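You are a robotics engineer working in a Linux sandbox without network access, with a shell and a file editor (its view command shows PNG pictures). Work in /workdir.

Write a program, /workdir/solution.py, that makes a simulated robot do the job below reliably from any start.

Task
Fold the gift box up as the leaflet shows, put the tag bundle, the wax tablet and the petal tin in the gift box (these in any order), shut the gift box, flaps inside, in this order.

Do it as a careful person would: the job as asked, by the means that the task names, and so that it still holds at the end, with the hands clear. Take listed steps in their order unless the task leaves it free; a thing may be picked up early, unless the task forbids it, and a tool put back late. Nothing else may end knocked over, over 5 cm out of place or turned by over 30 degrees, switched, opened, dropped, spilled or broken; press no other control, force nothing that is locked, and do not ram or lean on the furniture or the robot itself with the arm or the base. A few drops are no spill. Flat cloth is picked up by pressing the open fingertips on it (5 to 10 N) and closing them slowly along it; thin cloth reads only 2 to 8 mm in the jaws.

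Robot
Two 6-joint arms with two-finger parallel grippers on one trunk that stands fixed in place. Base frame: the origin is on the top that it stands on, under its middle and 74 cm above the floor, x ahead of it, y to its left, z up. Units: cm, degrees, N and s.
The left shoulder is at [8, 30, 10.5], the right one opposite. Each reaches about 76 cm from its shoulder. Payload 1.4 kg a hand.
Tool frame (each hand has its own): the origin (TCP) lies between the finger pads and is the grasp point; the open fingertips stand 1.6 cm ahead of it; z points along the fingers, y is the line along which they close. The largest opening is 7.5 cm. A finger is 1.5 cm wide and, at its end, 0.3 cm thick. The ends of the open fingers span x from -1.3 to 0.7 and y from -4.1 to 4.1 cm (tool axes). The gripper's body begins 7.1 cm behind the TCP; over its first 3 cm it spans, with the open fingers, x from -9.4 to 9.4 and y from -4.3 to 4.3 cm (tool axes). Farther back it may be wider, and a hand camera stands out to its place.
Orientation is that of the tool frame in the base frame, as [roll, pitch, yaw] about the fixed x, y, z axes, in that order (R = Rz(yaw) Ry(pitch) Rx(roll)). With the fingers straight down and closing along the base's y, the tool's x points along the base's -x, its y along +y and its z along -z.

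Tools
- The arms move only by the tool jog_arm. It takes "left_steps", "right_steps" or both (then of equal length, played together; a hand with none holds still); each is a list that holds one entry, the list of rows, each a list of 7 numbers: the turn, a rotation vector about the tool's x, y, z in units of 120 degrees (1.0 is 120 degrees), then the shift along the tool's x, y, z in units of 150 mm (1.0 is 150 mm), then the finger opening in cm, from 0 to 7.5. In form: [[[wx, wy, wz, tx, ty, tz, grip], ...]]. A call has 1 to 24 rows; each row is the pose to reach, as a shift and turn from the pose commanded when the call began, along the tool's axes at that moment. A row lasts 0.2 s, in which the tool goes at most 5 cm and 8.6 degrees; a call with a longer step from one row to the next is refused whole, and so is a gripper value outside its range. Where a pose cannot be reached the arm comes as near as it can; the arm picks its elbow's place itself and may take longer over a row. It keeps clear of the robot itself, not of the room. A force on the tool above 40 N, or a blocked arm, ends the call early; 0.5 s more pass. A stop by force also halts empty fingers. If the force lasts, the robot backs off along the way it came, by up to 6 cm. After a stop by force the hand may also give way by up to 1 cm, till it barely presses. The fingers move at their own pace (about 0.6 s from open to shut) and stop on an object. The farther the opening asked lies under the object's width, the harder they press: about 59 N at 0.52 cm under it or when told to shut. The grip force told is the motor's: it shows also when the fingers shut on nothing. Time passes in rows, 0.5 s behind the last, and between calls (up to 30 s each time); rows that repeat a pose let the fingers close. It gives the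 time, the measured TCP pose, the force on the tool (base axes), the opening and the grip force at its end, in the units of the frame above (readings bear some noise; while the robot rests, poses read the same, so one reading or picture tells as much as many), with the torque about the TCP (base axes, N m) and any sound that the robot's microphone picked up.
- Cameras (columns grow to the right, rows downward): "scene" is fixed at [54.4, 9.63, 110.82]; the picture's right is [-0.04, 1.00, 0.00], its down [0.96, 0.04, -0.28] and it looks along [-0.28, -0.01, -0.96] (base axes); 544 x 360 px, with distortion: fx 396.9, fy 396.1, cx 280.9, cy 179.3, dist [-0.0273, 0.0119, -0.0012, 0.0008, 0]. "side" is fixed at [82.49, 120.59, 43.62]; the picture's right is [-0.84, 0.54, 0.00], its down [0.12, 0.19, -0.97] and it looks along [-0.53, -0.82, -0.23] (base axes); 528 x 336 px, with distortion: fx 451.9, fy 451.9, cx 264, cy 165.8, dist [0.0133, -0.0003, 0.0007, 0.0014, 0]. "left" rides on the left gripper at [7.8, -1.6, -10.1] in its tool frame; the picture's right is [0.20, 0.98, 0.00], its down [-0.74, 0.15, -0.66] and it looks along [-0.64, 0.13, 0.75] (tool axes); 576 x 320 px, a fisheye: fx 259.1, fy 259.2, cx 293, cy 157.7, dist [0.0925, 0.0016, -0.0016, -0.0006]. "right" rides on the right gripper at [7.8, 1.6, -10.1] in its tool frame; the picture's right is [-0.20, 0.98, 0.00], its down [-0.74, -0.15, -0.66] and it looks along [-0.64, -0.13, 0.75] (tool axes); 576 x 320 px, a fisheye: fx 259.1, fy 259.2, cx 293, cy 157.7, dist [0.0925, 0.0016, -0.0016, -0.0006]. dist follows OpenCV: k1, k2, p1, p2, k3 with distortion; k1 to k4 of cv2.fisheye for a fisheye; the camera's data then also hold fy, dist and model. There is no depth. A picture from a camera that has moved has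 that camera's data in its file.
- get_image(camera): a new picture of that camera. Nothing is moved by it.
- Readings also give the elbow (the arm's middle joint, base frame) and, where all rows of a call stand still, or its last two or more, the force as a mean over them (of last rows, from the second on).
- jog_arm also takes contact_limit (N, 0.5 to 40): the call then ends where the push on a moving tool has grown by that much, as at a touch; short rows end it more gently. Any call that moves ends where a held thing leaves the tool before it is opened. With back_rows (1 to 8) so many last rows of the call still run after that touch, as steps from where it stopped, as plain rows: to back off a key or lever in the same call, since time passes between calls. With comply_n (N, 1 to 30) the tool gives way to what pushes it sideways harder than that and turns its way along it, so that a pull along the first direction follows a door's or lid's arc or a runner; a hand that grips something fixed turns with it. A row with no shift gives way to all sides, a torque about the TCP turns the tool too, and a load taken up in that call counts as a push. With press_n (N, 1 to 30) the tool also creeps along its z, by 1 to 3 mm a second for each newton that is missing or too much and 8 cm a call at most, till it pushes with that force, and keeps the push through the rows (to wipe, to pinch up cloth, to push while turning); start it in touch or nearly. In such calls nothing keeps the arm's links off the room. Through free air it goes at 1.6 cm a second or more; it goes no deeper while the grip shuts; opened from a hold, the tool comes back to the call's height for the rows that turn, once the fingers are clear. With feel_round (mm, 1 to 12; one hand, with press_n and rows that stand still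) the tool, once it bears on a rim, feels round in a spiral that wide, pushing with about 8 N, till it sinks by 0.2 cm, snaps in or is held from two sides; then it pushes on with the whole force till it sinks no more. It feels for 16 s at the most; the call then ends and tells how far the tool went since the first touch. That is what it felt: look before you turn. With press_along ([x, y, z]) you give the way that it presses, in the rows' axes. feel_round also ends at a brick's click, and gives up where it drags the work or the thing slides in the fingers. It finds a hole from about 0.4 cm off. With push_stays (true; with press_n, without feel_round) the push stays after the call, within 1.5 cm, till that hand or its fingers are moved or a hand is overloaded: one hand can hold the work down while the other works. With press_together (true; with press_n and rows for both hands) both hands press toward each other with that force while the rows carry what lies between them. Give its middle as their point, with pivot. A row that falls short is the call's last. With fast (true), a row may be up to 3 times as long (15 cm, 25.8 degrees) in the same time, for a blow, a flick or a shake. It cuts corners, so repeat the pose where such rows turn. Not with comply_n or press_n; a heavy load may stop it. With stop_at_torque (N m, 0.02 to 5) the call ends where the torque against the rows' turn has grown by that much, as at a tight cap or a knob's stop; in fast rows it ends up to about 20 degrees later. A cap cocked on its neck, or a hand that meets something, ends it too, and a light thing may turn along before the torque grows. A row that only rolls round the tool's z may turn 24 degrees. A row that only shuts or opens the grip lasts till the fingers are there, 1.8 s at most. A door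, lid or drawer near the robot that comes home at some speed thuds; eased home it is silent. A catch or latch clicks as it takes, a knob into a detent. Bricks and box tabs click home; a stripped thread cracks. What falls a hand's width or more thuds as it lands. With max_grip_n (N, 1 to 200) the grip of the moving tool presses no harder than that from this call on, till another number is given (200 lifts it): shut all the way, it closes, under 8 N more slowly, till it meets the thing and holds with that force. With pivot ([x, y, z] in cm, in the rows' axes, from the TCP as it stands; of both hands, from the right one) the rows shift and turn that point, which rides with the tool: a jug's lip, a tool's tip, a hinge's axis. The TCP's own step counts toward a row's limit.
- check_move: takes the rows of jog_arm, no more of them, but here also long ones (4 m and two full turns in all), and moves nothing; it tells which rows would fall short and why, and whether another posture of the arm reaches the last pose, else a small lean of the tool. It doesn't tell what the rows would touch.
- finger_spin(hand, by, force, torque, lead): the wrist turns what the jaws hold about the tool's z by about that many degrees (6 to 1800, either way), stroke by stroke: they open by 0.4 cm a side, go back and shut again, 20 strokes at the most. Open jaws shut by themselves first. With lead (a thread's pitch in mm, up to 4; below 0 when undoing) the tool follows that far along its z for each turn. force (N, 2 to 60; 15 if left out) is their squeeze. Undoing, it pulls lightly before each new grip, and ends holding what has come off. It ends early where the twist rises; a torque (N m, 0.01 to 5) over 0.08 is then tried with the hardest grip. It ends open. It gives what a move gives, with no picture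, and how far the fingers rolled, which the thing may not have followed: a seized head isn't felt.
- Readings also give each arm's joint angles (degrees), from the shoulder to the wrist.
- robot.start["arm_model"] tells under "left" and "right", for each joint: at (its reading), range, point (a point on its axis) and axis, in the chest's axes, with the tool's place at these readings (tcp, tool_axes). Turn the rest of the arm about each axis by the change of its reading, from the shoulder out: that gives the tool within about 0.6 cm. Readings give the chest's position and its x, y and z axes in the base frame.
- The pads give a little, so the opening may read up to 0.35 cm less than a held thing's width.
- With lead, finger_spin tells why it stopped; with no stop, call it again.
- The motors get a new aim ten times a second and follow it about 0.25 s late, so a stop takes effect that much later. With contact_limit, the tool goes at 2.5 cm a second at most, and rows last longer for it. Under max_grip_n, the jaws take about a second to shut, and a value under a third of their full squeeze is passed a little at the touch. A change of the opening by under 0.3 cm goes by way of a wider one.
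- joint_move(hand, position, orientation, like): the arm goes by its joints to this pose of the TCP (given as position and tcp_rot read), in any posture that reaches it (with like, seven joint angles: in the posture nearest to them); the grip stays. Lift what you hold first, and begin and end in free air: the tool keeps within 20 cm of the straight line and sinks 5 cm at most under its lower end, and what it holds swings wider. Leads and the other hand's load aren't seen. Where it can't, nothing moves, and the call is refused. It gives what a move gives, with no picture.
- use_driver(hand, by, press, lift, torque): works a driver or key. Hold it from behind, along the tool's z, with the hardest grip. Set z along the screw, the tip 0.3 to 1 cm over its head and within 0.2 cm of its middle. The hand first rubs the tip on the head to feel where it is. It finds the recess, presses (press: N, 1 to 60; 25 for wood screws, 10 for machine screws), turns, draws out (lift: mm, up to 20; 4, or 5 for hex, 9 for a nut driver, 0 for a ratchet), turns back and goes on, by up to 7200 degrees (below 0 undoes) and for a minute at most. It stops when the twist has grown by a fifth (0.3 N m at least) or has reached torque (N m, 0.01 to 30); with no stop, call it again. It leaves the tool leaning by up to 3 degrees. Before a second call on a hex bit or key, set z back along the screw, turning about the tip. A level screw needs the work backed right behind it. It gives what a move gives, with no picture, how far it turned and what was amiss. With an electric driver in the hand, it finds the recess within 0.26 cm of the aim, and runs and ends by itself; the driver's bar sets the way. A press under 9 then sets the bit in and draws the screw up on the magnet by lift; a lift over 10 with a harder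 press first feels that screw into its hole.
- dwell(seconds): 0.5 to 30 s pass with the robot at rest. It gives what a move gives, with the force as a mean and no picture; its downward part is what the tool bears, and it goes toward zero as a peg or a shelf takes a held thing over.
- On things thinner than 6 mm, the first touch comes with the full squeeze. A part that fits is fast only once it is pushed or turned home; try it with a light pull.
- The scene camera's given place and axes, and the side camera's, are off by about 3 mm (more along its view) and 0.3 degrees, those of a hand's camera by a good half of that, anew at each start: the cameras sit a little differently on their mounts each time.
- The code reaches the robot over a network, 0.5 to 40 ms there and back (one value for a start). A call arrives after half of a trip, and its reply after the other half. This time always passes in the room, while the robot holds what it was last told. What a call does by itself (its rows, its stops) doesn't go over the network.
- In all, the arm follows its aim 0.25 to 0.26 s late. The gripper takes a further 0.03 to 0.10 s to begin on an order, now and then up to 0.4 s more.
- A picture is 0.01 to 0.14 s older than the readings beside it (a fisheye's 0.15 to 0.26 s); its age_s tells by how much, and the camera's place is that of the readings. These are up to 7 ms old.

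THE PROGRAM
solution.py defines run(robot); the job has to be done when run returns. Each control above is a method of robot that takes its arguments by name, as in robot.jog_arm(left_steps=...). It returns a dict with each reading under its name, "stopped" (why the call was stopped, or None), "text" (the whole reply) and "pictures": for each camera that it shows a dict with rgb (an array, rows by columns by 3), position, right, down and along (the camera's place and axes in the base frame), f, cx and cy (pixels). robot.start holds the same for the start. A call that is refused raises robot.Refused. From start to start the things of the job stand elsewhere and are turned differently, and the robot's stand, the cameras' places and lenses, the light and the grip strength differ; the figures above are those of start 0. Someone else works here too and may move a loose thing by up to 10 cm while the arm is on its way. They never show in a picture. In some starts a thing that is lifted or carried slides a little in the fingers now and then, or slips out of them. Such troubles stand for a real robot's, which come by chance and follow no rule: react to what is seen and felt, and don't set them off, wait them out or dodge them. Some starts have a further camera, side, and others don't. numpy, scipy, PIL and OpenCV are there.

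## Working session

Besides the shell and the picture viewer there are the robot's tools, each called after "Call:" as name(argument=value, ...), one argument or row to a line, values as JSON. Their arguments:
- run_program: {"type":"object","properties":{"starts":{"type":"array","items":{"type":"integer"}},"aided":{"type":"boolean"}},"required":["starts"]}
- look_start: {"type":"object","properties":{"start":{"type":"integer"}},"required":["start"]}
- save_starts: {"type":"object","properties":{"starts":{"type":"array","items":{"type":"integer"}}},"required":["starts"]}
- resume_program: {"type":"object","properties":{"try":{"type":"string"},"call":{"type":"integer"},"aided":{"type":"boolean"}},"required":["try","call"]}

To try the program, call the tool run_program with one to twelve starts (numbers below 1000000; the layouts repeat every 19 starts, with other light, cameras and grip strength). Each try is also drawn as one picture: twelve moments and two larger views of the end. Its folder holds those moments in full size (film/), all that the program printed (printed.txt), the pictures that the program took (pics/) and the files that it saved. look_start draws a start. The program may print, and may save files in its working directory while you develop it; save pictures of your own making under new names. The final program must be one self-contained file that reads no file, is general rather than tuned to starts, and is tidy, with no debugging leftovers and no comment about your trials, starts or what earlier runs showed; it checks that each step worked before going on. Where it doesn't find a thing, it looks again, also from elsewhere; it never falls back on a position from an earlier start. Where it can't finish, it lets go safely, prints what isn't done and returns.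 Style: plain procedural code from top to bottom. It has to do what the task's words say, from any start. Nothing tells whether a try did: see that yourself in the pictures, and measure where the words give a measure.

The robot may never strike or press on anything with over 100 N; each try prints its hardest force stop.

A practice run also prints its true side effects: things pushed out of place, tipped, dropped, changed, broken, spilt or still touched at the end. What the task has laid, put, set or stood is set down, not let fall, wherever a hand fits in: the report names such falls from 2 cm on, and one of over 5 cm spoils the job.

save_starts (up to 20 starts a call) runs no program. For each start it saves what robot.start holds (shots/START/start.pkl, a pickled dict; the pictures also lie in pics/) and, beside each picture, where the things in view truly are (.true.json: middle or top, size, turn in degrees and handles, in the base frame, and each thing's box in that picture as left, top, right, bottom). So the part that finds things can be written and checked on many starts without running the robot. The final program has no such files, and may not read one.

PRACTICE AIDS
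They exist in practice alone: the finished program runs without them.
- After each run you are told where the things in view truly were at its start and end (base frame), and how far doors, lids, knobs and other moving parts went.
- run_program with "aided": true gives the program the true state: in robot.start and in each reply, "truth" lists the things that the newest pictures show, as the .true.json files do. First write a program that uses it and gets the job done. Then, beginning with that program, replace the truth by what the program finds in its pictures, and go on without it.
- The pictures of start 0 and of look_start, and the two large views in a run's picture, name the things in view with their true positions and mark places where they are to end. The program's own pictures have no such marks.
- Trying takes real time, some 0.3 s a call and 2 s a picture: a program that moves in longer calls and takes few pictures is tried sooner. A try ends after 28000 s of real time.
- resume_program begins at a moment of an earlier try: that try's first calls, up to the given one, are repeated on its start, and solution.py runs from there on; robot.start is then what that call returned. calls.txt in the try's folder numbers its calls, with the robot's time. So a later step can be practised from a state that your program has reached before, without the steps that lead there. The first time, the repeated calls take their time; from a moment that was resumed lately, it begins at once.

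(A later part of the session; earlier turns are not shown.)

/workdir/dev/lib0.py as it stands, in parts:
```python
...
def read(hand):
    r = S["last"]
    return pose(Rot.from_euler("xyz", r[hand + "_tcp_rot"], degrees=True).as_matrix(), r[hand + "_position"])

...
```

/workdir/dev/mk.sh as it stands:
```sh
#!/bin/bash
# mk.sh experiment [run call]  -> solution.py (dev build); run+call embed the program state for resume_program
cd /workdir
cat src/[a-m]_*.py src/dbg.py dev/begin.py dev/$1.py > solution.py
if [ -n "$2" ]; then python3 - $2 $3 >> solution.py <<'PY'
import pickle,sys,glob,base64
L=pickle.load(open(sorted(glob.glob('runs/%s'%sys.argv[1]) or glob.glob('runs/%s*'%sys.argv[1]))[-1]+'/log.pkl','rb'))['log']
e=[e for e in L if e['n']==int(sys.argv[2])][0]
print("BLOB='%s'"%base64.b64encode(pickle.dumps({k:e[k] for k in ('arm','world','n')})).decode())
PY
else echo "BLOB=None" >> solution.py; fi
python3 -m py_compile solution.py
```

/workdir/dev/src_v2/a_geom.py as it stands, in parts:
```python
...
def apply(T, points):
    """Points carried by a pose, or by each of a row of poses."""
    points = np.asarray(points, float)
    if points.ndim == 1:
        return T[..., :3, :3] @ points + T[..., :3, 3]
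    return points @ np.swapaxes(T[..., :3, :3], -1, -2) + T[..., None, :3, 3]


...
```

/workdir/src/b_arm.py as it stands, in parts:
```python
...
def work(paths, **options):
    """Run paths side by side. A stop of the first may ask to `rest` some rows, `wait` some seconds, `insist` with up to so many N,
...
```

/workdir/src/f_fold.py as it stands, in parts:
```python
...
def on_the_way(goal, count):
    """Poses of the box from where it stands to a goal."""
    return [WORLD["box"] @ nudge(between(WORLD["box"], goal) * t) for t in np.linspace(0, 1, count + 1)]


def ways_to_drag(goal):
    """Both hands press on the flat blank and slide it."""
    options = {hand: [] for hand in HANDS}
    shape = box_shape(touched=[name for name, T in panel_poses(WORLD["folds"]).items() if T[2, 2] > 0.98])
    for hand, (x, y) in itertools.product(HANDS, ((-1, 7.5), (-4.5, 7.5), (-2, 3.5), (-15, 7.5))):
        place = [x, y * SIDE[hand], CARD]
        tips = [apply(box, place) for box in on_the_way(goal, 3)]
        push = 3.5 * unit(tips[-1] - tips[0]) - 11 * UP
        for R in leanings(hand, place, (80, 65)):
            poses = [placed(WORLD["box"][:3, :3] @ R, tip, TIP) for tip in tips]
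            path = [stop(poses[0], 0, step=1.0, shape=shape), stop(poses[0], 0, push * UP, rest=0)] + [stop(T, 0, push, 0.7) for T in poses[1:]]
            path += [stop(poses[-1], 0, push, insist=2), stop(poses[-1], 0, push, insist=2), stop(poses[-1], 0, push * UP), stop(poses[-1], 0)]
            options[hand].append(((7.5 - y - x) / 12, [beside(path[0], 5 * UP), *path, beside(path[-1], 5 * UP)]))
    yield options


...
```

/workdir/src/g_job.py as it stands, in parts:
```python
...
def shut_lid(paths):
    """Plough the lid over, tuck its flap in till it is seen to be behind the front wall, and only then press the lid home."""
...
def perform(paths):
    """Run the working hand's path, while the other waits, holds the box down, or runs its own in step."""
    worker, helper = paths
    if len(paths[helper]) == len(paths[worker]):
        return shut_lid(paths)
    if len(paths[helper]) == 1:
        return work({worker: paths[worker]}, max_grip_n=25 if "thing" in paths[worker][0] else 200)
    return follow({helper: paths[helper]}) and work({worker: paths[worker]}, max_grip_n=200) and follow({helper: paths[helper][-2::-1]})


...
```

Call:
run_program(
  starts=[0,2,3,5],
  aided=true,
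)

```text
start 0: the program crashed; ended at 118 s after 49 calls; force stops 0; side effects: none; picture: runs/043_start0/film.png
truly, at the start (base frame, cm): gift box middle [18.3, 0.5, 0.2], turned 89.0 degrees; tag bundle middle [12.6, -19.4, 0.8], turned -97.0 degrees; gift box inside top [18.2, 0.5, 0.3], turned 89.0 degrees; wax tablet middle [27.2, -32.1, 0.8], turned 33.0 degrees; petal tin middle [31.2, 24.4, 0.9], turned -63.0 degrees; gift box right front ear middle [27.2, 11.7, 0.2], turned to -0.0 degrees (shut 90.0, open 0.0); gift box left front ear middle [26.8, -10.9, 0.2], turned to -0.0 degrees (shut 90.0, open 0.0); gift box right side middle [18.5, 11.8, 0.2], turned to 0.0 degrees (shut 90.0, open 0.0); gift box left side middle [18.1, -10.8, 0.2], turned to 0.0 degrees (shut 90.0, open 0.0); gift box inner wall middle [31.7, 0.3, 0.2], turned to 0.0 degrees (shut 90.0, open 0.0); gift box wall top middle [29.2, 0.3, 0.2], turned to -0.0 degrees (shut 90.0, open 0.0); gift box front wall middle [26.8, 0.4, 0.2], turned to -0.0 degrees (shut 90.0, open 0.0); gift box right back ear middle [10.2, 12.0, 0.2], turned to 0.0 degrees (shut 90.0, open 0.0); gift box left back ear middle [9.8, -10.6, 0.2], turned to 0.0 degrees (shut 90.0, open 0.0); gift box back wall middle [9.9, 0.7, 0.2], turned to -0.0 degrees (shut 90.0, open 0.0); gift box right lid wing middle [1.9, 11.1, 0.2], turned to 0.0 degrees (shut 90.0, open 0.0)
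truly, at the end (base frame, cm): gift box middle [32.8, 0.8, 0.2], turned 89.0 degrees; tag bundle middle [12.6, -19.4, 0.8], turned -97.0 degrees; gift box inside top [32.6, 0.8, 0.3], turned 89.0 degrees; wax tablet middle [27.2, -32.1, 0.8], turned 33.0 degrees; petal tin middle [31.2, 24.4, 0.9], turned -63.0 degrees; gift box right side middle [32.9, 12.1, 0.2], turned to 0.2 degrees (shut 90.0, open 0.0); gift box left side middle [32.6, -10.5, 0.2], turned to 0.1 degrees (shut 90.0, open 0.0); gift box right back ear middle [24.6, 12.2, 0.2], turned to 0.3 degrees (shut 90.0, open 0.0); gift box left front ear middle [41.2, -10.6, 0.2], turned to -0.0 degrees (shut 90.0, open 0.0); gift box right front ear middle [41.6, 12.0, 0.2], turned to -0.0 degrees (shut 90.0, open 0.0); gift box left back ear middle [24.2, -10.3, 0.2], turned to 0.2 degrees (shut 90.0, open 0.0); gift box front wall middle [41.2, 0.7, 0.1], turned to -0.3 degrees (shut 90.0, open 0.0); gift box back wall middle [24.3, 1.0, 0.2], turned to 0.0 degrees (shut 90.0, open 0.0); gift box wall top middle [43.7, 0.6, 0.1], turned to -0.0 degrees (shut 90.0, open 0.0); gift box inner wall middle [46.1, 0.6, 0.1], turned to -0.0 degrees (shut 90.0, open 0.0); gift box right lid wing middle [16.3, 11.4, 0.2], turned to 0.0 degrees (shut 90.0, open 0.0)
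truly, parts that move: gift box right front ear turns from 90 (shut) to 0 (open) degrees: -0 at the start, -0 to -0 on the way, -0 at the end; gift box left front ear turns from 90 (shut) to 0 (open) degrees: -0 at the start, -0 to -0 on the way, -0 at the end; gift box right side turns from 90 (shut) to 0 (open) degrees: 0 at the start, 0 to 0.2 on the way, 0.2 at the end; gift box left side turns from 90 (shut) to 0 (open) degrees: 0 at the start, 0 to 0.1 on the way, 0.1 at the end; gift box inner wall turns from 90 (shut) to 0 (open) degrees: 0 at the start, 0 to 0 on the way, -0 at the end; gift box wall top turns from 90 (shut) to 0 (open) degrees: -0 at the start, -0 to -0 on the way, -0 at the end; gift box front wall turns from 90 (shut) to 0 (open) degrees: -0 at the start, -0.3 to -0 on the way, -0.3 at the end; gift box right back ear turns from 90 (shut) to 0 (open) degrees: 0 at the start, 0 to 0.3 on the way, 0.3 at the end

cal 13 2293 [-0.2  -0.27  0.08 -5.92 -0.23  0.93  0.13  0.11 -0.58] [-0.04  0.09  0.21  1.27 -0.73 -3.88  0.07 -0.17 -0.24]
[40] cal: box(-0.2 0.1 0.2)
things ['tag bundle', 'wax tablet', 'petal tin']
PLAN raise a side inf
   rehearse [34.1  1.5] 0 [0.1 0.1 0.5 0.5 0.2 0.3 0.1 0.8 0.8]
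PLAN move the box within reach 0.36 | l az-21 dip65 cam159 | r az105 dip65 cam-156 | gap 6.2
[45]   3: | l tip(-0.8 7.7 0.3) d(0.2 0.2 0.0) F(0 2 17) | r tip(-1.2 -7.7 0.2) d(-0.2 -0.2 -0.1) F(3 0 17)
[47]   7: box(14.1 0.3 -0.2) | l tip(0.4 8.6 0.2) d(-0.1 0.3 -0.1) F(-9 3 12) | r tip(-0.7 -7.9 -0.1) d(-1.5 -1.3 -0.4) F(-9 -3 10)
[48]   8: box(14.2 0.4 -0.2) | l tip(0.3 8.6 0.2) d(-0.0 0.3 -0.2) F(1 -0 10) | r tip(-0.7 -7.8 -0.0) d(-1.3 -1.1 -0.3) F(-4 -4 9)
[49]   11: box(14.4 0.5 0.0) | l tip(0.6 8.1 5.0) d(0.4 -0.1 -0.3) F(1 1 -4) | r tip(0.5 -6.7 5.0) d(0.0 0.1 -0.3) F(-0 -1 -4)
cpu 17 calls 49 time 118
Traceback (most recent call last):
  File "solution.py", line 1562, in run
    try: main(robot)
         ~~~~^^^^^^^
  File "solution.py", line 1583, in main
    ok = make(TRAY, stands_at_edge) and (WORLD['folds']['flap']>40 or make(BACK, stands_on_table)) and make(LID, stands_on_table) and make(PACK, stands_on_table) and make(LID + SHUT, stands_on_table)
         ~~~~^^^^^^^^^^^^^^^^^^^^^^
  File "solution.py", line 1438, in make
    or stands and relocate(stands, [steps[k] for k in due]) or choosy):
                  ~~~~~~~~^^^^^^^^^^^^^^^^^^^^^^^^^^^^^^^^^
  File "solution.py", line 1353, in relocate
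    return cost < np.inf and make([parking(name, swept_ground(goal)) for name in THINGS]) and attempt(shifting(goal))
                                                                                              ~~~~~~~^^^^^^^^^^^^^^^^
  File "solution.py", line 1415, in attempt
    if not perform(paths):
           ~~~~~~~^^^^^^^
  File "solution.py", line 1395, in perform
    return shut_lid(paths)
  File "solution.py", line 1382, in shut_lid
    if going and run_rows(TUCKING):
                 ~~~~~~~~^^^^^^^^^
  File "solution.py", line 1378, in run_rows
    return work({behind: lid_path(paths[behind][0]["stance"], rows), ahead: front_path(paths[ahead][0]["stance"], rows)})
                                  ~~~~~~~~~~~~~~~~^^^^^^^^^^
KeyError: 'stance'

start 2: the program crashed; ended at 137 s after 54 calls; force stops 0; side effects: none; picture: runs/043_start2/film.png
truly, at the start (base frame, cm): gift box middle [16.7, 13.4, 0.2], turned 93.0 degrees; tag bundle middle [22.4, -10.7, 0.8], turned -106.0 degrees; gift box inside top [16.6, 13.4, 0.3], turned 93.0 degrees; wax tablet middle [0.9, -9.8, 0.8], turned -106.0 degrees; petal tin middle [17.5, 41.4, 0.9], turned -114.0 degrees; gift box right front ear middle [24.8, 25.1, 0.2], turned to -0.0 degrees (shut 90.0, open 0.0); gift box inner wall middle [30.1, 14.0, 0.2], turned to -0.0 degrees (shut 90.0, open 0.0); gift box wall top middle [27.6, 13.9, 0.2], turned to -0.0 degrees (shut 90.0, open 0.0); gift box front wall middle [25.2, 13.8, 0.2], turned to -0.0 degrees (shut 90.0, open 0.0); gift box right side middle [16.2, 24.7, 0.2], turned to 0.0 degrees (shut 90.0, open 0.0); gift box left front ear middle [25.9, 2.5, 0.2], turned to -0.0 degrees (shut 90.0, open 0.0); gift box right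 back ear middle [7.9, 24.3, 0.2], turned to 0.0 degrees (shut 90.0, open 0.0); gift box left side middle [17.3, 2.1, 0.2], turned to 0.0 degrees (shut 90.0, open 0.0); gift box back wall middle [8.3, 13.0, 0.2], turned to -0.0 degrees (shut 90.0, open 0.0); gift box right lid wing middle [-0.3, 22.9, 0.2], turned to 0.0 degrees (shut 90.0, open 0.0); gift box left back ear middle [8.9, 1.7, 0.2], turned to 0.0 degrees (shut 90.0, open 0.0)
truly, at the end (base frame, cm): gift box middle [26.0, 2.7, 0.2], turned 77.0 degrees; tag bundle middle [23.8, -29.8, 0.8], turned -89.0 degrees; gift box inside top [25.8, 2.7, 0.3], turned 77.0 degrees; wax tablet middle [0.9, -9.8, 0.8], turned -106.0 degrees; petal tin middle [17.5, 41.4, 0.9], turned -114.0 degrees; gift box right side middle [28.6, 13.7, 0.2], turned to 0.1 degrees (shut 90.0, open 0.0); gift box left side middle [23.4, -8.3, 0.2], turned to 0.2 degrees (shut 90.0, open 0.0); gift box left front ear middle [31.8, -10.3, 0.2], turned to 0.0 degrees (shut 90.0, open 0.0); gift box front wall middle [34.2, 0.7, 0.2], turned to 0.0 degrees (shut 90.0, open 0.0); gift box right front ear middle [37.0, 11.7, 0.2], turned to 0.0 degrees (shut 90.0, open 0.0); gift box right back ear middle [20.4, 15.6, 0.2], turned to 0.2 degrees (shut 90.0, open 0.0); gift box wall top middle [36.6, 0.2, 0.2], turned to -0.0 degrees (shut 90.0, open 0.0); gift box back wall middle [17.8, 4.6, 0.2], turned to 0.0 degrees (shut 90.0, open 0.0); gift box inner wall middle [39.0, -0.4, 0.2], turned to -0.0 degrees (shut 90.0, open 0.0); gift box left back ear middle [15.3, -6.4, 0.2], turned to 0.2 degrees (shut 90.0, open 0.0); gift box right lid wing middle [12.2, 16.5, 0.2], turned to 0.0 degrees (shut 90.0, open 0.0)
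truly, parts that move: gift box right front ear turns from 90 (shut) to 0 (open) degrees: -0 at the start, -0 to -0 on the way, 0 at the end; gift box inner wall turns from 90 (shut) to 0 (open) degrees: -0 at the start, -0 to -0 on the way, -0 at the end; gift box wall top turns from 90 (shut) to 0 (open) degrees: -0 at the start, -0 to -0 on the way, -0 at the end; gift box front wall turns from 90 (shut) to 0 (open) degrees: -0 at the start, -0 to -0 on the way, 0 at the end; gift box right side turns from 90 (shut) to 0 (open) degrees: 0 at the start, 0 to 0.1 on the way, 0.1 at the end; gift box left front ear turns from 90 (shut) to 0 (open) degrees: -0 at the start, -0 to -0 on the way, 0 at the end; gift box right back ear turns from 90 (shut) to 0 (open) degrees: 0 at the start, 0 to 0.2 on the way, 0.2 at the end; gift box left side turns from 90 (shut) to 0 (open) degrees: 0 at the start, 0 to 0.2 on the way, 0.2 at the end
-0.1 -0.0) F(6 2 0) w4.71
[39]   14: | r tip(5.0 -43.8 0.4) d(-0.0 -0.1 -0.0) F(0 0 6) w4.71
[40]   15: | r tip(4.9 -43.6 0.2) d(-0.1 0.1 -0.2) F(-0 -1 0) w5.34
[41]   16: | r tip(4.9 -43.8 7.4) d(-0.0 -0.1 -0.0) F(1 1 -2) w5.34
[44] after move the tag bundle aside:
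PLAN move the box within reach 1.60 | l az-47 dip80 cam178 itself 0.7 palm 0.4 | r az71 dip65 cam-61 | gap 5.8
[50]   3: | l tip(-1.3 7.9 -0.0) d(-0.3 0.4 -0.3) F(0 -0 12) | r tip(-1.1 -8.0 0.1) d(-0.1 -0.5 -0.2) F(-0 1 15)
[52]   7: box(8.5 -10.7 -13.6) | l tip(-0.4 7.6 0.1) d(-1.5 1.3 -0.2) F(-9 7 10) | r tip(4.7 -9.1 0.0) d(0.7 -0.6 -0.3) F(-0 6 8)
[53]   8: box(8.7 -11.0 -15.0) | l tip(-0.4 7.5 0.1) d(-1.2 1.0 -0.2) F(-4 5 10) | r tip(4.4 -8.8 0.1) d(0.4 -0.7 -0.2) F(-1 -1 7)
[54]   11: box(8.7 -11.2 -16.1) | l tip(0.8 6.6 5.6) d(0.3 -0.0 0.3) F(1 0 -2) | r tip(4.0 -7.7 5.3) d(-0.0 0.2 0.0) F(1 0 -3)
cpu 34 calls 54 time 137
Traceback (most recent call last):
  File "solution.py", line 1562, in run
    try: main(robot)
         ~~~~^^^^^^^
  File "solution.py", line 1583, in main
    ok = make(TRAY, stands_at_edge) and (WORLD['folds']['flap']>40 or make(BACK, stands_on_table)) and make(LID, stands_on_table) and make(PACK, stands_on_table) and make(LID + SHUT, stands_on_table)
         ~~~~^^^^^^^^^^^^^^^^^^^^^^
  File "solution.py", line 1438, in make
    or stands and relocate(stands, [steps[k] for k in due]) or choosy):
                  ~~~~~~~~^^^^^^^^^^^^^^^^^^^^^^^^^^^^^^^^^
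  File "solution.py", line 1353, in relocate
    return cost < np.inf and make([parking(name, swept_ground(goal)) for name in THINGS]) and attempt(shifting(goal))
                                                                                              ~~~~~~~^^^^^^^^^^^^^^^^
  File "solution.py", line 1415, in attempt
    if not perform(paths):
           ~~~~~~~^^^^^^^
  File "solution.py", line 1395, in perform
    return shut_lid(paths)
  File "solution.py", line 1382, in shut_lid
    if going and run_rows(TUCKING):
                 ~~~~~~~~^^^^^^^^^
  File "solution.py", line 1378, in run_rows
    return work({behind: lid_path(paths[behind][0]["stance"], rows), ahead: front_path(paths[ahead][0]["stance"], rows)})
                                  ~~~~~~~~~~~~~~~~^^^^^^^^^^
KeyError: 'stance'

start 3: the program crashed; ended at 109 s after 45 calls; force stops 0; side effects: none; picture: runs/043_start3/film.png
truly, at the start (base frame, cm): gift box middle [22.0, 4.6, 0.2], turned 158.0 degrees; tag bundle middle [36.6, -23.2, 0.8], turned -82.0 degrees; gift box inside top [21.9, 4.4, 0.3], turned 158.0 degrees; wax tablet middle [38.6, -10.6, 0.8], turned 169.0 degrees; petal tin middle [2.1, 13.9, 0.9], turned 138.0 degrees; gift box inner wall middle [26.9, 17.0, 0.2], turned to -0.0 degrees (shut 90.0, open 0.0); gift box left lid wing middle [25.4, -14.6, 0.2], turned to 0.0 degrees (shut 90.0, open 0.0); gift box wall top middle [26.0, 14.7, 0.2], turned to -0.0 degrees (shut 90.0, open 0.0); gift box left front ear middle [35.6, 8.4, 0.2], turned to -0.0 degrees (shut 90.0, open 0.0); gift box front wall middle [25.1, 12.4, 0.2], turned to -0.0 degrees (shut 90.0, open 0.0); gift box left back ear middle [29.3, -7.3, 0.2], turned to 0.0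 degrees (shut 90.0, open 0.0); gift box right front ear middle [14.7, 16.8, 0.2], turned to -0.0 degrees (shut 90.0, open 0.0); gift box lid flap middle [13.1, -17.5, 0.2], turned to 0.0 degrees (shut 90.0, open 0.0); gift box lid middle [15.9, -10.6, 0.2], turned to -0.0 degrees (shut 90.0, open 0.0); gift box left side middle [32.5, 0.4, 0.2], turned to 0.0 degrees (shut 90.0, open 0.0); gift box back wall middle [18.8, -3.2, 0.2], turned to -0.0 degrees (shut 90.0, open 0.0)
truly, at the end (base frame, cm): gift box middle [28.8, 10.8, 0.2], turned 143.0 degrees; tag bundle middle [36.6, -23.2, 0.8], turned -82.0 degrees; gift box inside top [28.7, 10.6, 0.3], turned 143.0 degrees; wax tablet middle [38.6, -10.6, 0.8], turned 169.0 degrees; petal tin middle [2.1, 13.9, 0.9], turned 138.0 degrees; gift box left side middle [37.9, 4.0, 0.2], turned to 0.1 degrees (shut 90.0, open 0.0); gift box right side middle [19.8, 17.6, 0.2], turned to 0.3 degrees (shut 90.0, open 0.0); gift box left back ear middle [32.9, -2.7, 0.2], turned to 0.3 degrees (shut 90.0, open 0.0); gift box right front ear middle [25.0, 24.5, 0.2], turned to 0.0 degrees (shut 90.0, open 0.0); gift box front wall middle [33.9, 17.5, 0.2], turned to -0.1 degrees (shut 90.0, open 0.0); gift box back wall middle [23.8, 4.0, 0.2], turned to 0.0 degrees (shut 90.0, open 0.0); gift box left front ear middle [43.1, 10.9, 0.2], turned to 0.0 degrees (shut 90.0, open 0.0); gift box right back ear middle [14.8, 10.8, 0.2], turned to 0.3 degrees (shut 90.0, open 0.0); gift box wall top middle [35.4, 19.5, 0.2], turned to -0.0 degrees (shut 90.0, open 0.0); gift box inner wall middle [36.8, 21.5, 0.1], turned to -0.0 degrees (shut 90.0, open 0.0); gift box left lid wing middle [27.1, -8.7, 0.2], turned to 0.0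 degrees (shut 90.0, open 0.0)
truly, parts that move: gift box inner wall turns from 90 (shut) to 0 (open) degrees: -0 at the start, -0 to -0 on the way, -0 at the end; gift box left lid wing turns from 90 (shut) to 0 (open) degrees: 0 at the start, 0 to 0 on the way, 0 at the end; gift box wall top turns from 90 (shut) to 0 (open) degrees: -0 at the start, -0 to -0 on the way, -0 at the end; gift box left front ear turns from 90 (shut) to 0 (open) degrees: -0 at the start, -0 to -0 on the way, 0 at the end; gift box front wall turns from 90 (shut) to 0 (open) degrees: -0 at the start, -0.1 to -0 on the way, -0.1 at the end; gift box left back ear turns from 90 (shut) to 0 (open) degrees: 0 at the start, 0 to 0.3 on the way, 0.3 at the end; gift box right front ear turns from 90 (shut) to 0 (open) degrees: -0 at the start, -0 to -0 on the way, 0 at the end; gift box lid flap turns from 90 (shut) to 0 (open) degrees: 0 at the start, 0 to 0 on the way, 0 at the end
l 13 2438 [-0.36  0.34  0.01  0.11 -0.82 -0.11 -0.02 -0.13 -0.25] [-0.29 -0.15 -0.26  2.33 -0.26  0.88 -0.05  0.12 -0.28]
[36] cal: box(-0.1 0.1 -0.1)
things ['tag bundle', 'wax tablet', 'petal tin']
PLAN raise a side inf
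   rehearse [29.47 11.37] 45 [0.6 0.6 0.1 0.2 0.7 0.8 0.1 0.9 0.4]
PLAN move the box within reach 0.39 | l az-178 dip65 cam2 | r az26 dip65 cam158 | gap 5.7
[42]   3: | l tip(-0.7 7.7 0.5) d(0.3 0.2 0.2) F(1 1 20) | r tip(-1.3 -7.5 0.1) d(-0.3 -0.0 -0.2) F(-1 1 13)
[43]   7: box(7.6 -3.8 -14.4) | l tip(0.9 7.5 0.5) d(-0.9 0.2 0.2) F(-7 3 10) | r tip(-1.1 -7.7 0.0) d(-0.6 -0.2 -0.3) F(-10 3 10)
[44]   8: box(8.1 -4.1 -14.6) | l tip(0.9 7.5 0.5) d(-0.2 0.1 0.2) F(-6 -2 12) | r tip(-1.1 -7.5 0.1) d(0.1 -0.1 -0.2) F(-7 1 5)
[45]   11: box(8.3 -4.1 -14.9) | l tip(1.0 7.2 5.3) d(0.0 -0.2 -0.0) F(-0 -1 -2) | r tip(-0.9 -7.4 4.9) d(0.3 0.0 -0.4) F(-0 0 -3)
cpu 16 calls 45 time 109
Traceback (most recent call last):
  File "solution.py", line 1562, in run
    try: main(robot)
         ~~~~^^^^^^^
  File "solution.py", line 1583, in main
    ok = make(TRAY, stands_at_edge) and (WORLD['folds']['flap']>40 or make(BACK, stands_on_table)) and make(LID, stands_on_table) and make(PACK, stands_on_table) and make(LID + SHUT, stands_on_table)
         ~~~~^^^^^^^^^^^^^^^^^^^^^^
  File "solution.py", line 1438, in make
    or stands and relocate(stands, [steps[k] for k in due]) or choosy):
                  ~~~~~~~~^^^^^^^^^^^^^^^^^^^^^^^^^^^^^^^^^
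  File "solution.py", line 1353, in relocate
    return cost < np.inf and make([parking(name, swept_ground(goal)) for name in THINGS]) and attempt(shifting(goal))
                                                                                              ~~~~~~~^^^^^^^^^^^^^^^^
  File "solution.py", line 1415, in attempt
    if not perform(paths):
           ~~~~~~~^^^^^^^
  File "solution.py", line 1395, in perform
    return shut_lid(paths)
  File "solution.py", line 1382, in shut_lid
    if going and run_rows(TUCKING):
                 ~~~~~~~~^^^^^^^^^
  File "solution.py", line 1378, in run_rows
    return work({behind: lid_path(paths[behind][0]["stance"], rows), ahead: front_path(paths[ahead][0]["stance"], rows)})
                                  ~~~~~~~~~~~~~~~~^^^^^^^^^^
KeyError: 'stance'

start 5: the program crashed; ended at 136 s after 53 calls; force stops 0; side effects: none; picture: runs/043_start5/film.png
truly, at the start (base frame, cm): gift box middle [18.8, 7.8, 0.2], turned 93.0 degrees; tag bundle middle [0.9, -14.5, 0.8], turned -157.0 degrees; gift box inside top [18.6, 7.8, 0.3], turned 93.0 degrees; wax tablet middle [25.7, -12.2, 0.8], turned 90.0 degrees; petal tin middle [24.8, 28.4, 0.9], turned 87.0 degrees; gift box right front ear middle [26.9, 19.4, 0.2], turned to -0.0 degrees (shut 90.0, open 0.0); gift box inner wall middle [32.1, 8.3, 0.2], turned to -0.0 degrees (shut 90.0, open 0.0); gift box wall top middle [29.7, 8.2, 0.2], turned to -0.0 degrees (shut 90.0, open 0.0); gift box right side middle [18.3, 19.1, 0.2], turned to 0.0 degrees (shut 90.0, open 0.0); gift box front wall middle [27.2, 8.1, 0.2], turned to -0.0 degrees (shut 90.0, open 0.0); gift box left front ear middle [27.9, -3.1, 0.2], turned to -0.0 degrees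 (shut 90.0, open 0.0); gift box right back ear middle [9.9, 18.7, 0.2], turned to 0.0 degrees (shut 90.0, open 0.0); gift box left side middle [19.3, -3.5, 0.2], turned to 0.0 degrees (shut 90.0, open 0.0); gift box back wall middle [10.3, 7.4, 0.2], turned to -0.0 degrees (shut 90.0, open 0.0); gift box left back ear middle [10.9, -3.9, 0.2], turned to 0.0 degrees (shut 90.0, open 0.0); gift box right lid wing middle [1.7, 17.3, 0.2], turned to 0.0 degrees (shut 90.0, open 0.0)
truly, at the end (base frame, cm): gift box middle [27.2, 1.3, 0.2], turned 93.0 degrees; tag bundle middle [0.9, -14.5, 0.8], turned -157.0 degrees; gift box inside top [27.1, 1.3, 0.3], turned 93.0 degrees; wax tablet middle [24.2, -30.1, 0.8], turned 89.0 degrees; petal tin middle [24.8, 28.4, 0.9], turned 87.0 degrees; gift box left side middle [27.8, -10.0, 0.2], turned to -0.0 degrees (shut 90.0, open 0.0); gift box right side middle [26.7, 12.6, 0.2], turned to 0.2 degrees (shut 90.0, open 0.0); gift box left front ear middle [36.4, -9.6, 0.2], turned to 0.8 degrees (shut 90.0, open 0.0); gift box right front ear middle [35.3, 13.0, 0.2], turned to 0.0 degrees (shut 90.0, open 0.0); gift box left back ear middle [19.4, -10.4, 0.2], turned to 0.8 degrees (shut 90.0, open 0.0); gift box front wall middle [35.7, 1.7, 0.1], turned to -0.2 degrees (shut 90.0, open 0.0); gift box right back ear middle [18.3, 12.1, 0.2], turned to 0.2 degrees (shut 90.0, open 0.0); gift box back wall middle [18.8, 0.9, 0.2], turned to 0.0 degrees (shut 90.0, open 0.0); gift box wall top middle [38.1, 1.8, 0.1], turned to -0.0 degrees (shut 90.0, open 0.0); gift box inner wall middle [40.6, 2.0, 0.1], turned to -0.0 degrees (shut 90.0, open 0.0); gift box left lid wing middle [11.2, -9.8, 0.2], turned to 0.0 degrees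 (shut 90.0, open 0.0)
truly, parts that move: gift box right front ear turns from 90 (shut) to 0 (open) degrees: -0 at the start, -0 to -0 on the way, 0 at the end; gift box inner wall turns from 90 (shut) to 0 (open) degrees: -0 at the start, -0 to -0 on the way, -0 at the end; gift box wall top turns from 90 (shut) to 0 (open) degrees: -0 at the start, -0 to -0 on the way, -0 at the end; gift box right side turns from 90 (shut) to 0 (open) degrees: 0 at the start, 0 to 0.2 on the way, 0.2 at the end; gift box front wall turns from 90 (shut) to 0 (open) degrees: -0 at the start, -0.2 to -0 on the way, -0.2 at the end; gift box left front ear turns from 90 (shut) to 0 (open) degrees: -0 at the start, -0 to 0.8 on the way, 0.8 at the end; gift box right back ear turns from 90 (shut) to 0 (open) degrees: 0 at the start, 0 to 0.2 on the way, 0.2 at the end; gift box left side turns from 90 (shut) to 0 (open) degrees: 0 at the start, 0 to 0.1 on the way, -0 at the end
3.3 -37.9 3.0) d(-0.0 -0.0 -0.2) F(6 2 0) w3.71
[40]   14: | r tip(3.4 -38.0 0.5) d(0.1 -0.1 -0.0) F(2 1 6) w3.71
[41]   15: | r tip(3.2 -37.9 0.5) d(-0.2 0.0 -0.1) F(-0 -1 2) w4.34
[42]   16: | r tip(3.4 -38.0 7.6) d(-0.0 -0.1 -0.0) F(1 1 -3) w4.34
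[45] after move the wax tablet aside:
PLAN move the box within reach 0.37 | l az-95 dip80 cam-165 | r az66 dip65 cam-114 | gap 6.3
[50]   3: | l tip(-1.2 7.8 0.2) d(-0.2 0.3 -0.1) F(1 -0 17) | r tip(-1.4 -8.0 0.1) d(-0.3 -0.5 -0.2) F(-1 0 16)
[51]   7: box(7.3 -6.2 0.4) | l tip(0.1 7.4 0.1) d(-2.0 1.9 -0.2) F(-7 7 12) | r tip(0.0 -9.9 -0.0) d(-1.3 -0.5 -0.3) F(-7 1 12)
[52]   8: box(7.7 -6.4 0.5) | l tip(0.1 7.4 0.2) d(-1.6 1.6 -0.1) F(-4 7 12) | r tip(0.1 -10.0 -0.0) d(-0.9 -0.8 -0.3) F(-4 2 11)
[53]   11: box(8.2 -6.8 0.4) | l tip(1.4 6.1 5.2) d(0.2 -0.0 -0.1) F(1 1 -2) | r tip(0.8 -8.9 5.3) d(0.3 -0.0 -0.0) F(1 -1 -2)
cpu 36 calls 53 time 136
Traceback (most recent call last):
  File "solution.py", line 1562, in run
    try: main(robot)
         ~~~~^^^^^^^
  File "solution.py", line 1583, in main
    ok = make(TRAY, stands_at_edge) and (WORLD['folds']['flap']>40 or make(BACK, stands_on_table)) and make(LID, stands_on_table) and make(PACK, stands_on_table) and make(LID + SHUT, stands_on_table)
         ~~~~^^^^^^^^^^^^^^^^^^^^^^
  File "solution.py", line 1438, in make
    or stands and relocate(stands, [steps[k] for k in due]) or choosy):
                  ~~~~~~~~^^^^^^^^^^^^^^^^^^^^^^^^^^^^^^^^^
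  File "solution.py", line 1353, in relocate
    return cost < np.inf and make([parking(name, swept_ground(goal)) for name in THINGS]) and attempt(shifting(goal))
                                                                                              ~~~~~~~^^^^^^^^^^^^^^^^
  File "solution.py", line 1415, in attempt
    if not perform(paths):
           ~~~~~~~^^^^^^^
  File "solution.py", line 1395, in perform
    return shut_lid(paths)
  File "solution.py", line 1382, in shut_lid
    if going and run_rows(TUCKING):
                 ~~~~~~~~^^^^^^^^^
  File "solution.py", line 1378, in run_rows
    return work({behind: lid_path(paths[behind][0]["stance"], rows), ahead: front_path(paths[ahead][0]["stance"], rows)})
                                  ~~~~~~~~~~~~~~~~^^^^^^^^^^
KeyError: 'stance'
```

```bash
cd /workdir; cat > dev/sum.sh <<'E'
#!/bin/bash
for r in "$@"; do for d in /workdir/runs/${r}_*; do echo "== $d"; grep -E "after |FAILED|Not done|RESULT|short|stopped|Traceback|Error|^cpu|  reach|resync" $d/printed.txt | sed -E 's/(FE|BE|S)[+-]=(8[0-9]|9[0-9]) ?//g; s/move the box within reach/move/; s/after //' | cut -c1-${W:-110}; done; done
E
chmod +x dev/sum.sh; ls runs | tail -4
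```

```text
043_start0
043_start2
043_start3
043_start5
```

```bash
cd /workdir && python3 - <<'E'
s=open('src/g_job.py').read()
s=s.replace('''    if len(paths[helper]) == len(paths[worker]):
        return shut_lid(paths)''','''    if len(paths[helper]) == len(paths[worker]):
        return shut_lid(paths) if "stance" in paths[worker][0] else work(paths)''')
open('src/g_job.py','w').write(s)
s=open('src/f_fold.py').read()
s=s.replace("        tips = [apply(box, place) for box in on_the_way(goal, 3)]\n","        tips = [apply(box, place) for box in on_the_way(goal, 3)]\n        tips[-1] += 0.08 * (tips[-1] - tips[0])\n")
s=s.replace('"""Both hands press on the flat blank and slide it."""','"""Both hands press on the flat blank and slide it; they go a little farther, since the fingertips creep on it."""')
open('src/f_fold.py','w').write(s)
E
cat dev/dry.py dev/lay.py; export OMP_NUM_THREADS=1 OPENBLAS_NUM_THREADS=1; dev/mk.sh aid; python3 dev/dry.py 0 2>&1 | tail -5 | cut -c1-300; rm -rf runs/043*/film runs/043*/pics
```

```text
# dry run of the job against an ideal kinematic robot; every step succeeds. usage: dry.py starts...
exec(open('/workdir/dev/lay.py').read())
class R:
    calls=0
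    def jog_arm(s,**k):
        r={'text':'time','stopped':None}; s.calls+=1
        for h in HANDS:
            T=chain(h,ARM[h]['aim'])[0]
            r[h+'_position']=T[:3,3]; r[h+'_tcp_rot']=Rotation.from_matrix(T[:3,:3]).as_euler('xyz',degrees=True); r[h+'_width']=ARM[h]['grip']
        return r
    dwell=jog_arm
def note(r): WORLD['readings'].update(r); return r
tell=lambda *a,**k:None
holds=lambda *a:True
look=lambda c:None
_perform=perform; LAST={}
def perform(paths):
    p=next(iter(paths.values())); LAST.clear()
    if 'thing' in p[0]: LAST[p[0]['thing']]=p[-3]['pose']@inverse(p[2]['pose'])@WORLD['things'][p[0]['thing']]
    return _perform(paths)
def observe(p,loose=()):
    if loose and LAST: WORLD['things']={**WORLD['things'],**LAST}
    return True
if '-v' not in sys.argv:
    def show(label,cost,paths): print('%s %.1f%s;'%(label.replace('the ','')[:14],cost,next(iter(paths))[0] if paths else ''),end=' ',flush=True)
for s in [int(a) for a in sys.argv[1:] if a.isdigit()]:
    t=time.time(); world(s); WORLD['robot']=R(); retire(); print('== START',s)
    ok = make(TRAY, stands_at_edge) and make(BACK, stands_on_table) and make(LID, stands_on_table) and make(PACK, stands_on_table) and make(LID + SHUT, stands_on_table)
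    print('\nRESULT',s,ok,'%.0fs'%(time.time()-t),WORLD['robot'].calls,flush=True)
exec(open('/workdir/dev/off.py').read())
def layout(s):
    th={}
    for f in glob.glob('/workdir/shots/%d/pics/*.true.json'%s):
        for t in json.load(open(f))['things']: th[t['name']]=t
    return true_box(list(th.values())),th
def setup(s):
    st=pickle.load(open('/workdir/shots/%d/start.pkl'%s,'rb'))
    WORLD.update(readings=dict(st), slip={"scene": np.zeros(6), "side": np.zeros(6)}, folds={})
    for h in HANDS: set_up_arm(h,st)
    WORLD['box']=layout(s)[0]
    return st
def world(s):
    st=setup(s); WORLD['folds']={n:0. for n in PANELS}
    WORLD['table'],WORLD['open']=find_table(develop(st['pictures']['scene'],'scene'))
    WORLD['things']={n:on_table(*t['centre'][:2],t['yaw']+90) for n,t in layout(s)[1].items() if n in THINGS}
    set_bounds(); return st
move box withi 0.7r; turn a wing in 1.7l; turn flap in inf;    rehearse [22. -4.] -120 [0.7]
move box withi 0.5r; turn flap in 2.0l; put tag bundle inf;    rehearse [22. -4.] -40 [0.8 0.8 0.3]
move box withi 0.5r; put tag bundle 2.5r; put wax tablet 2.3r; put petal tin  0.9l; shut lid 1.9l;    rehearse [22. -4.] -85 [0.5]
move box withi 0.7r; shut lid 0.7l; 
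RESULT 0 True 51s 301
```

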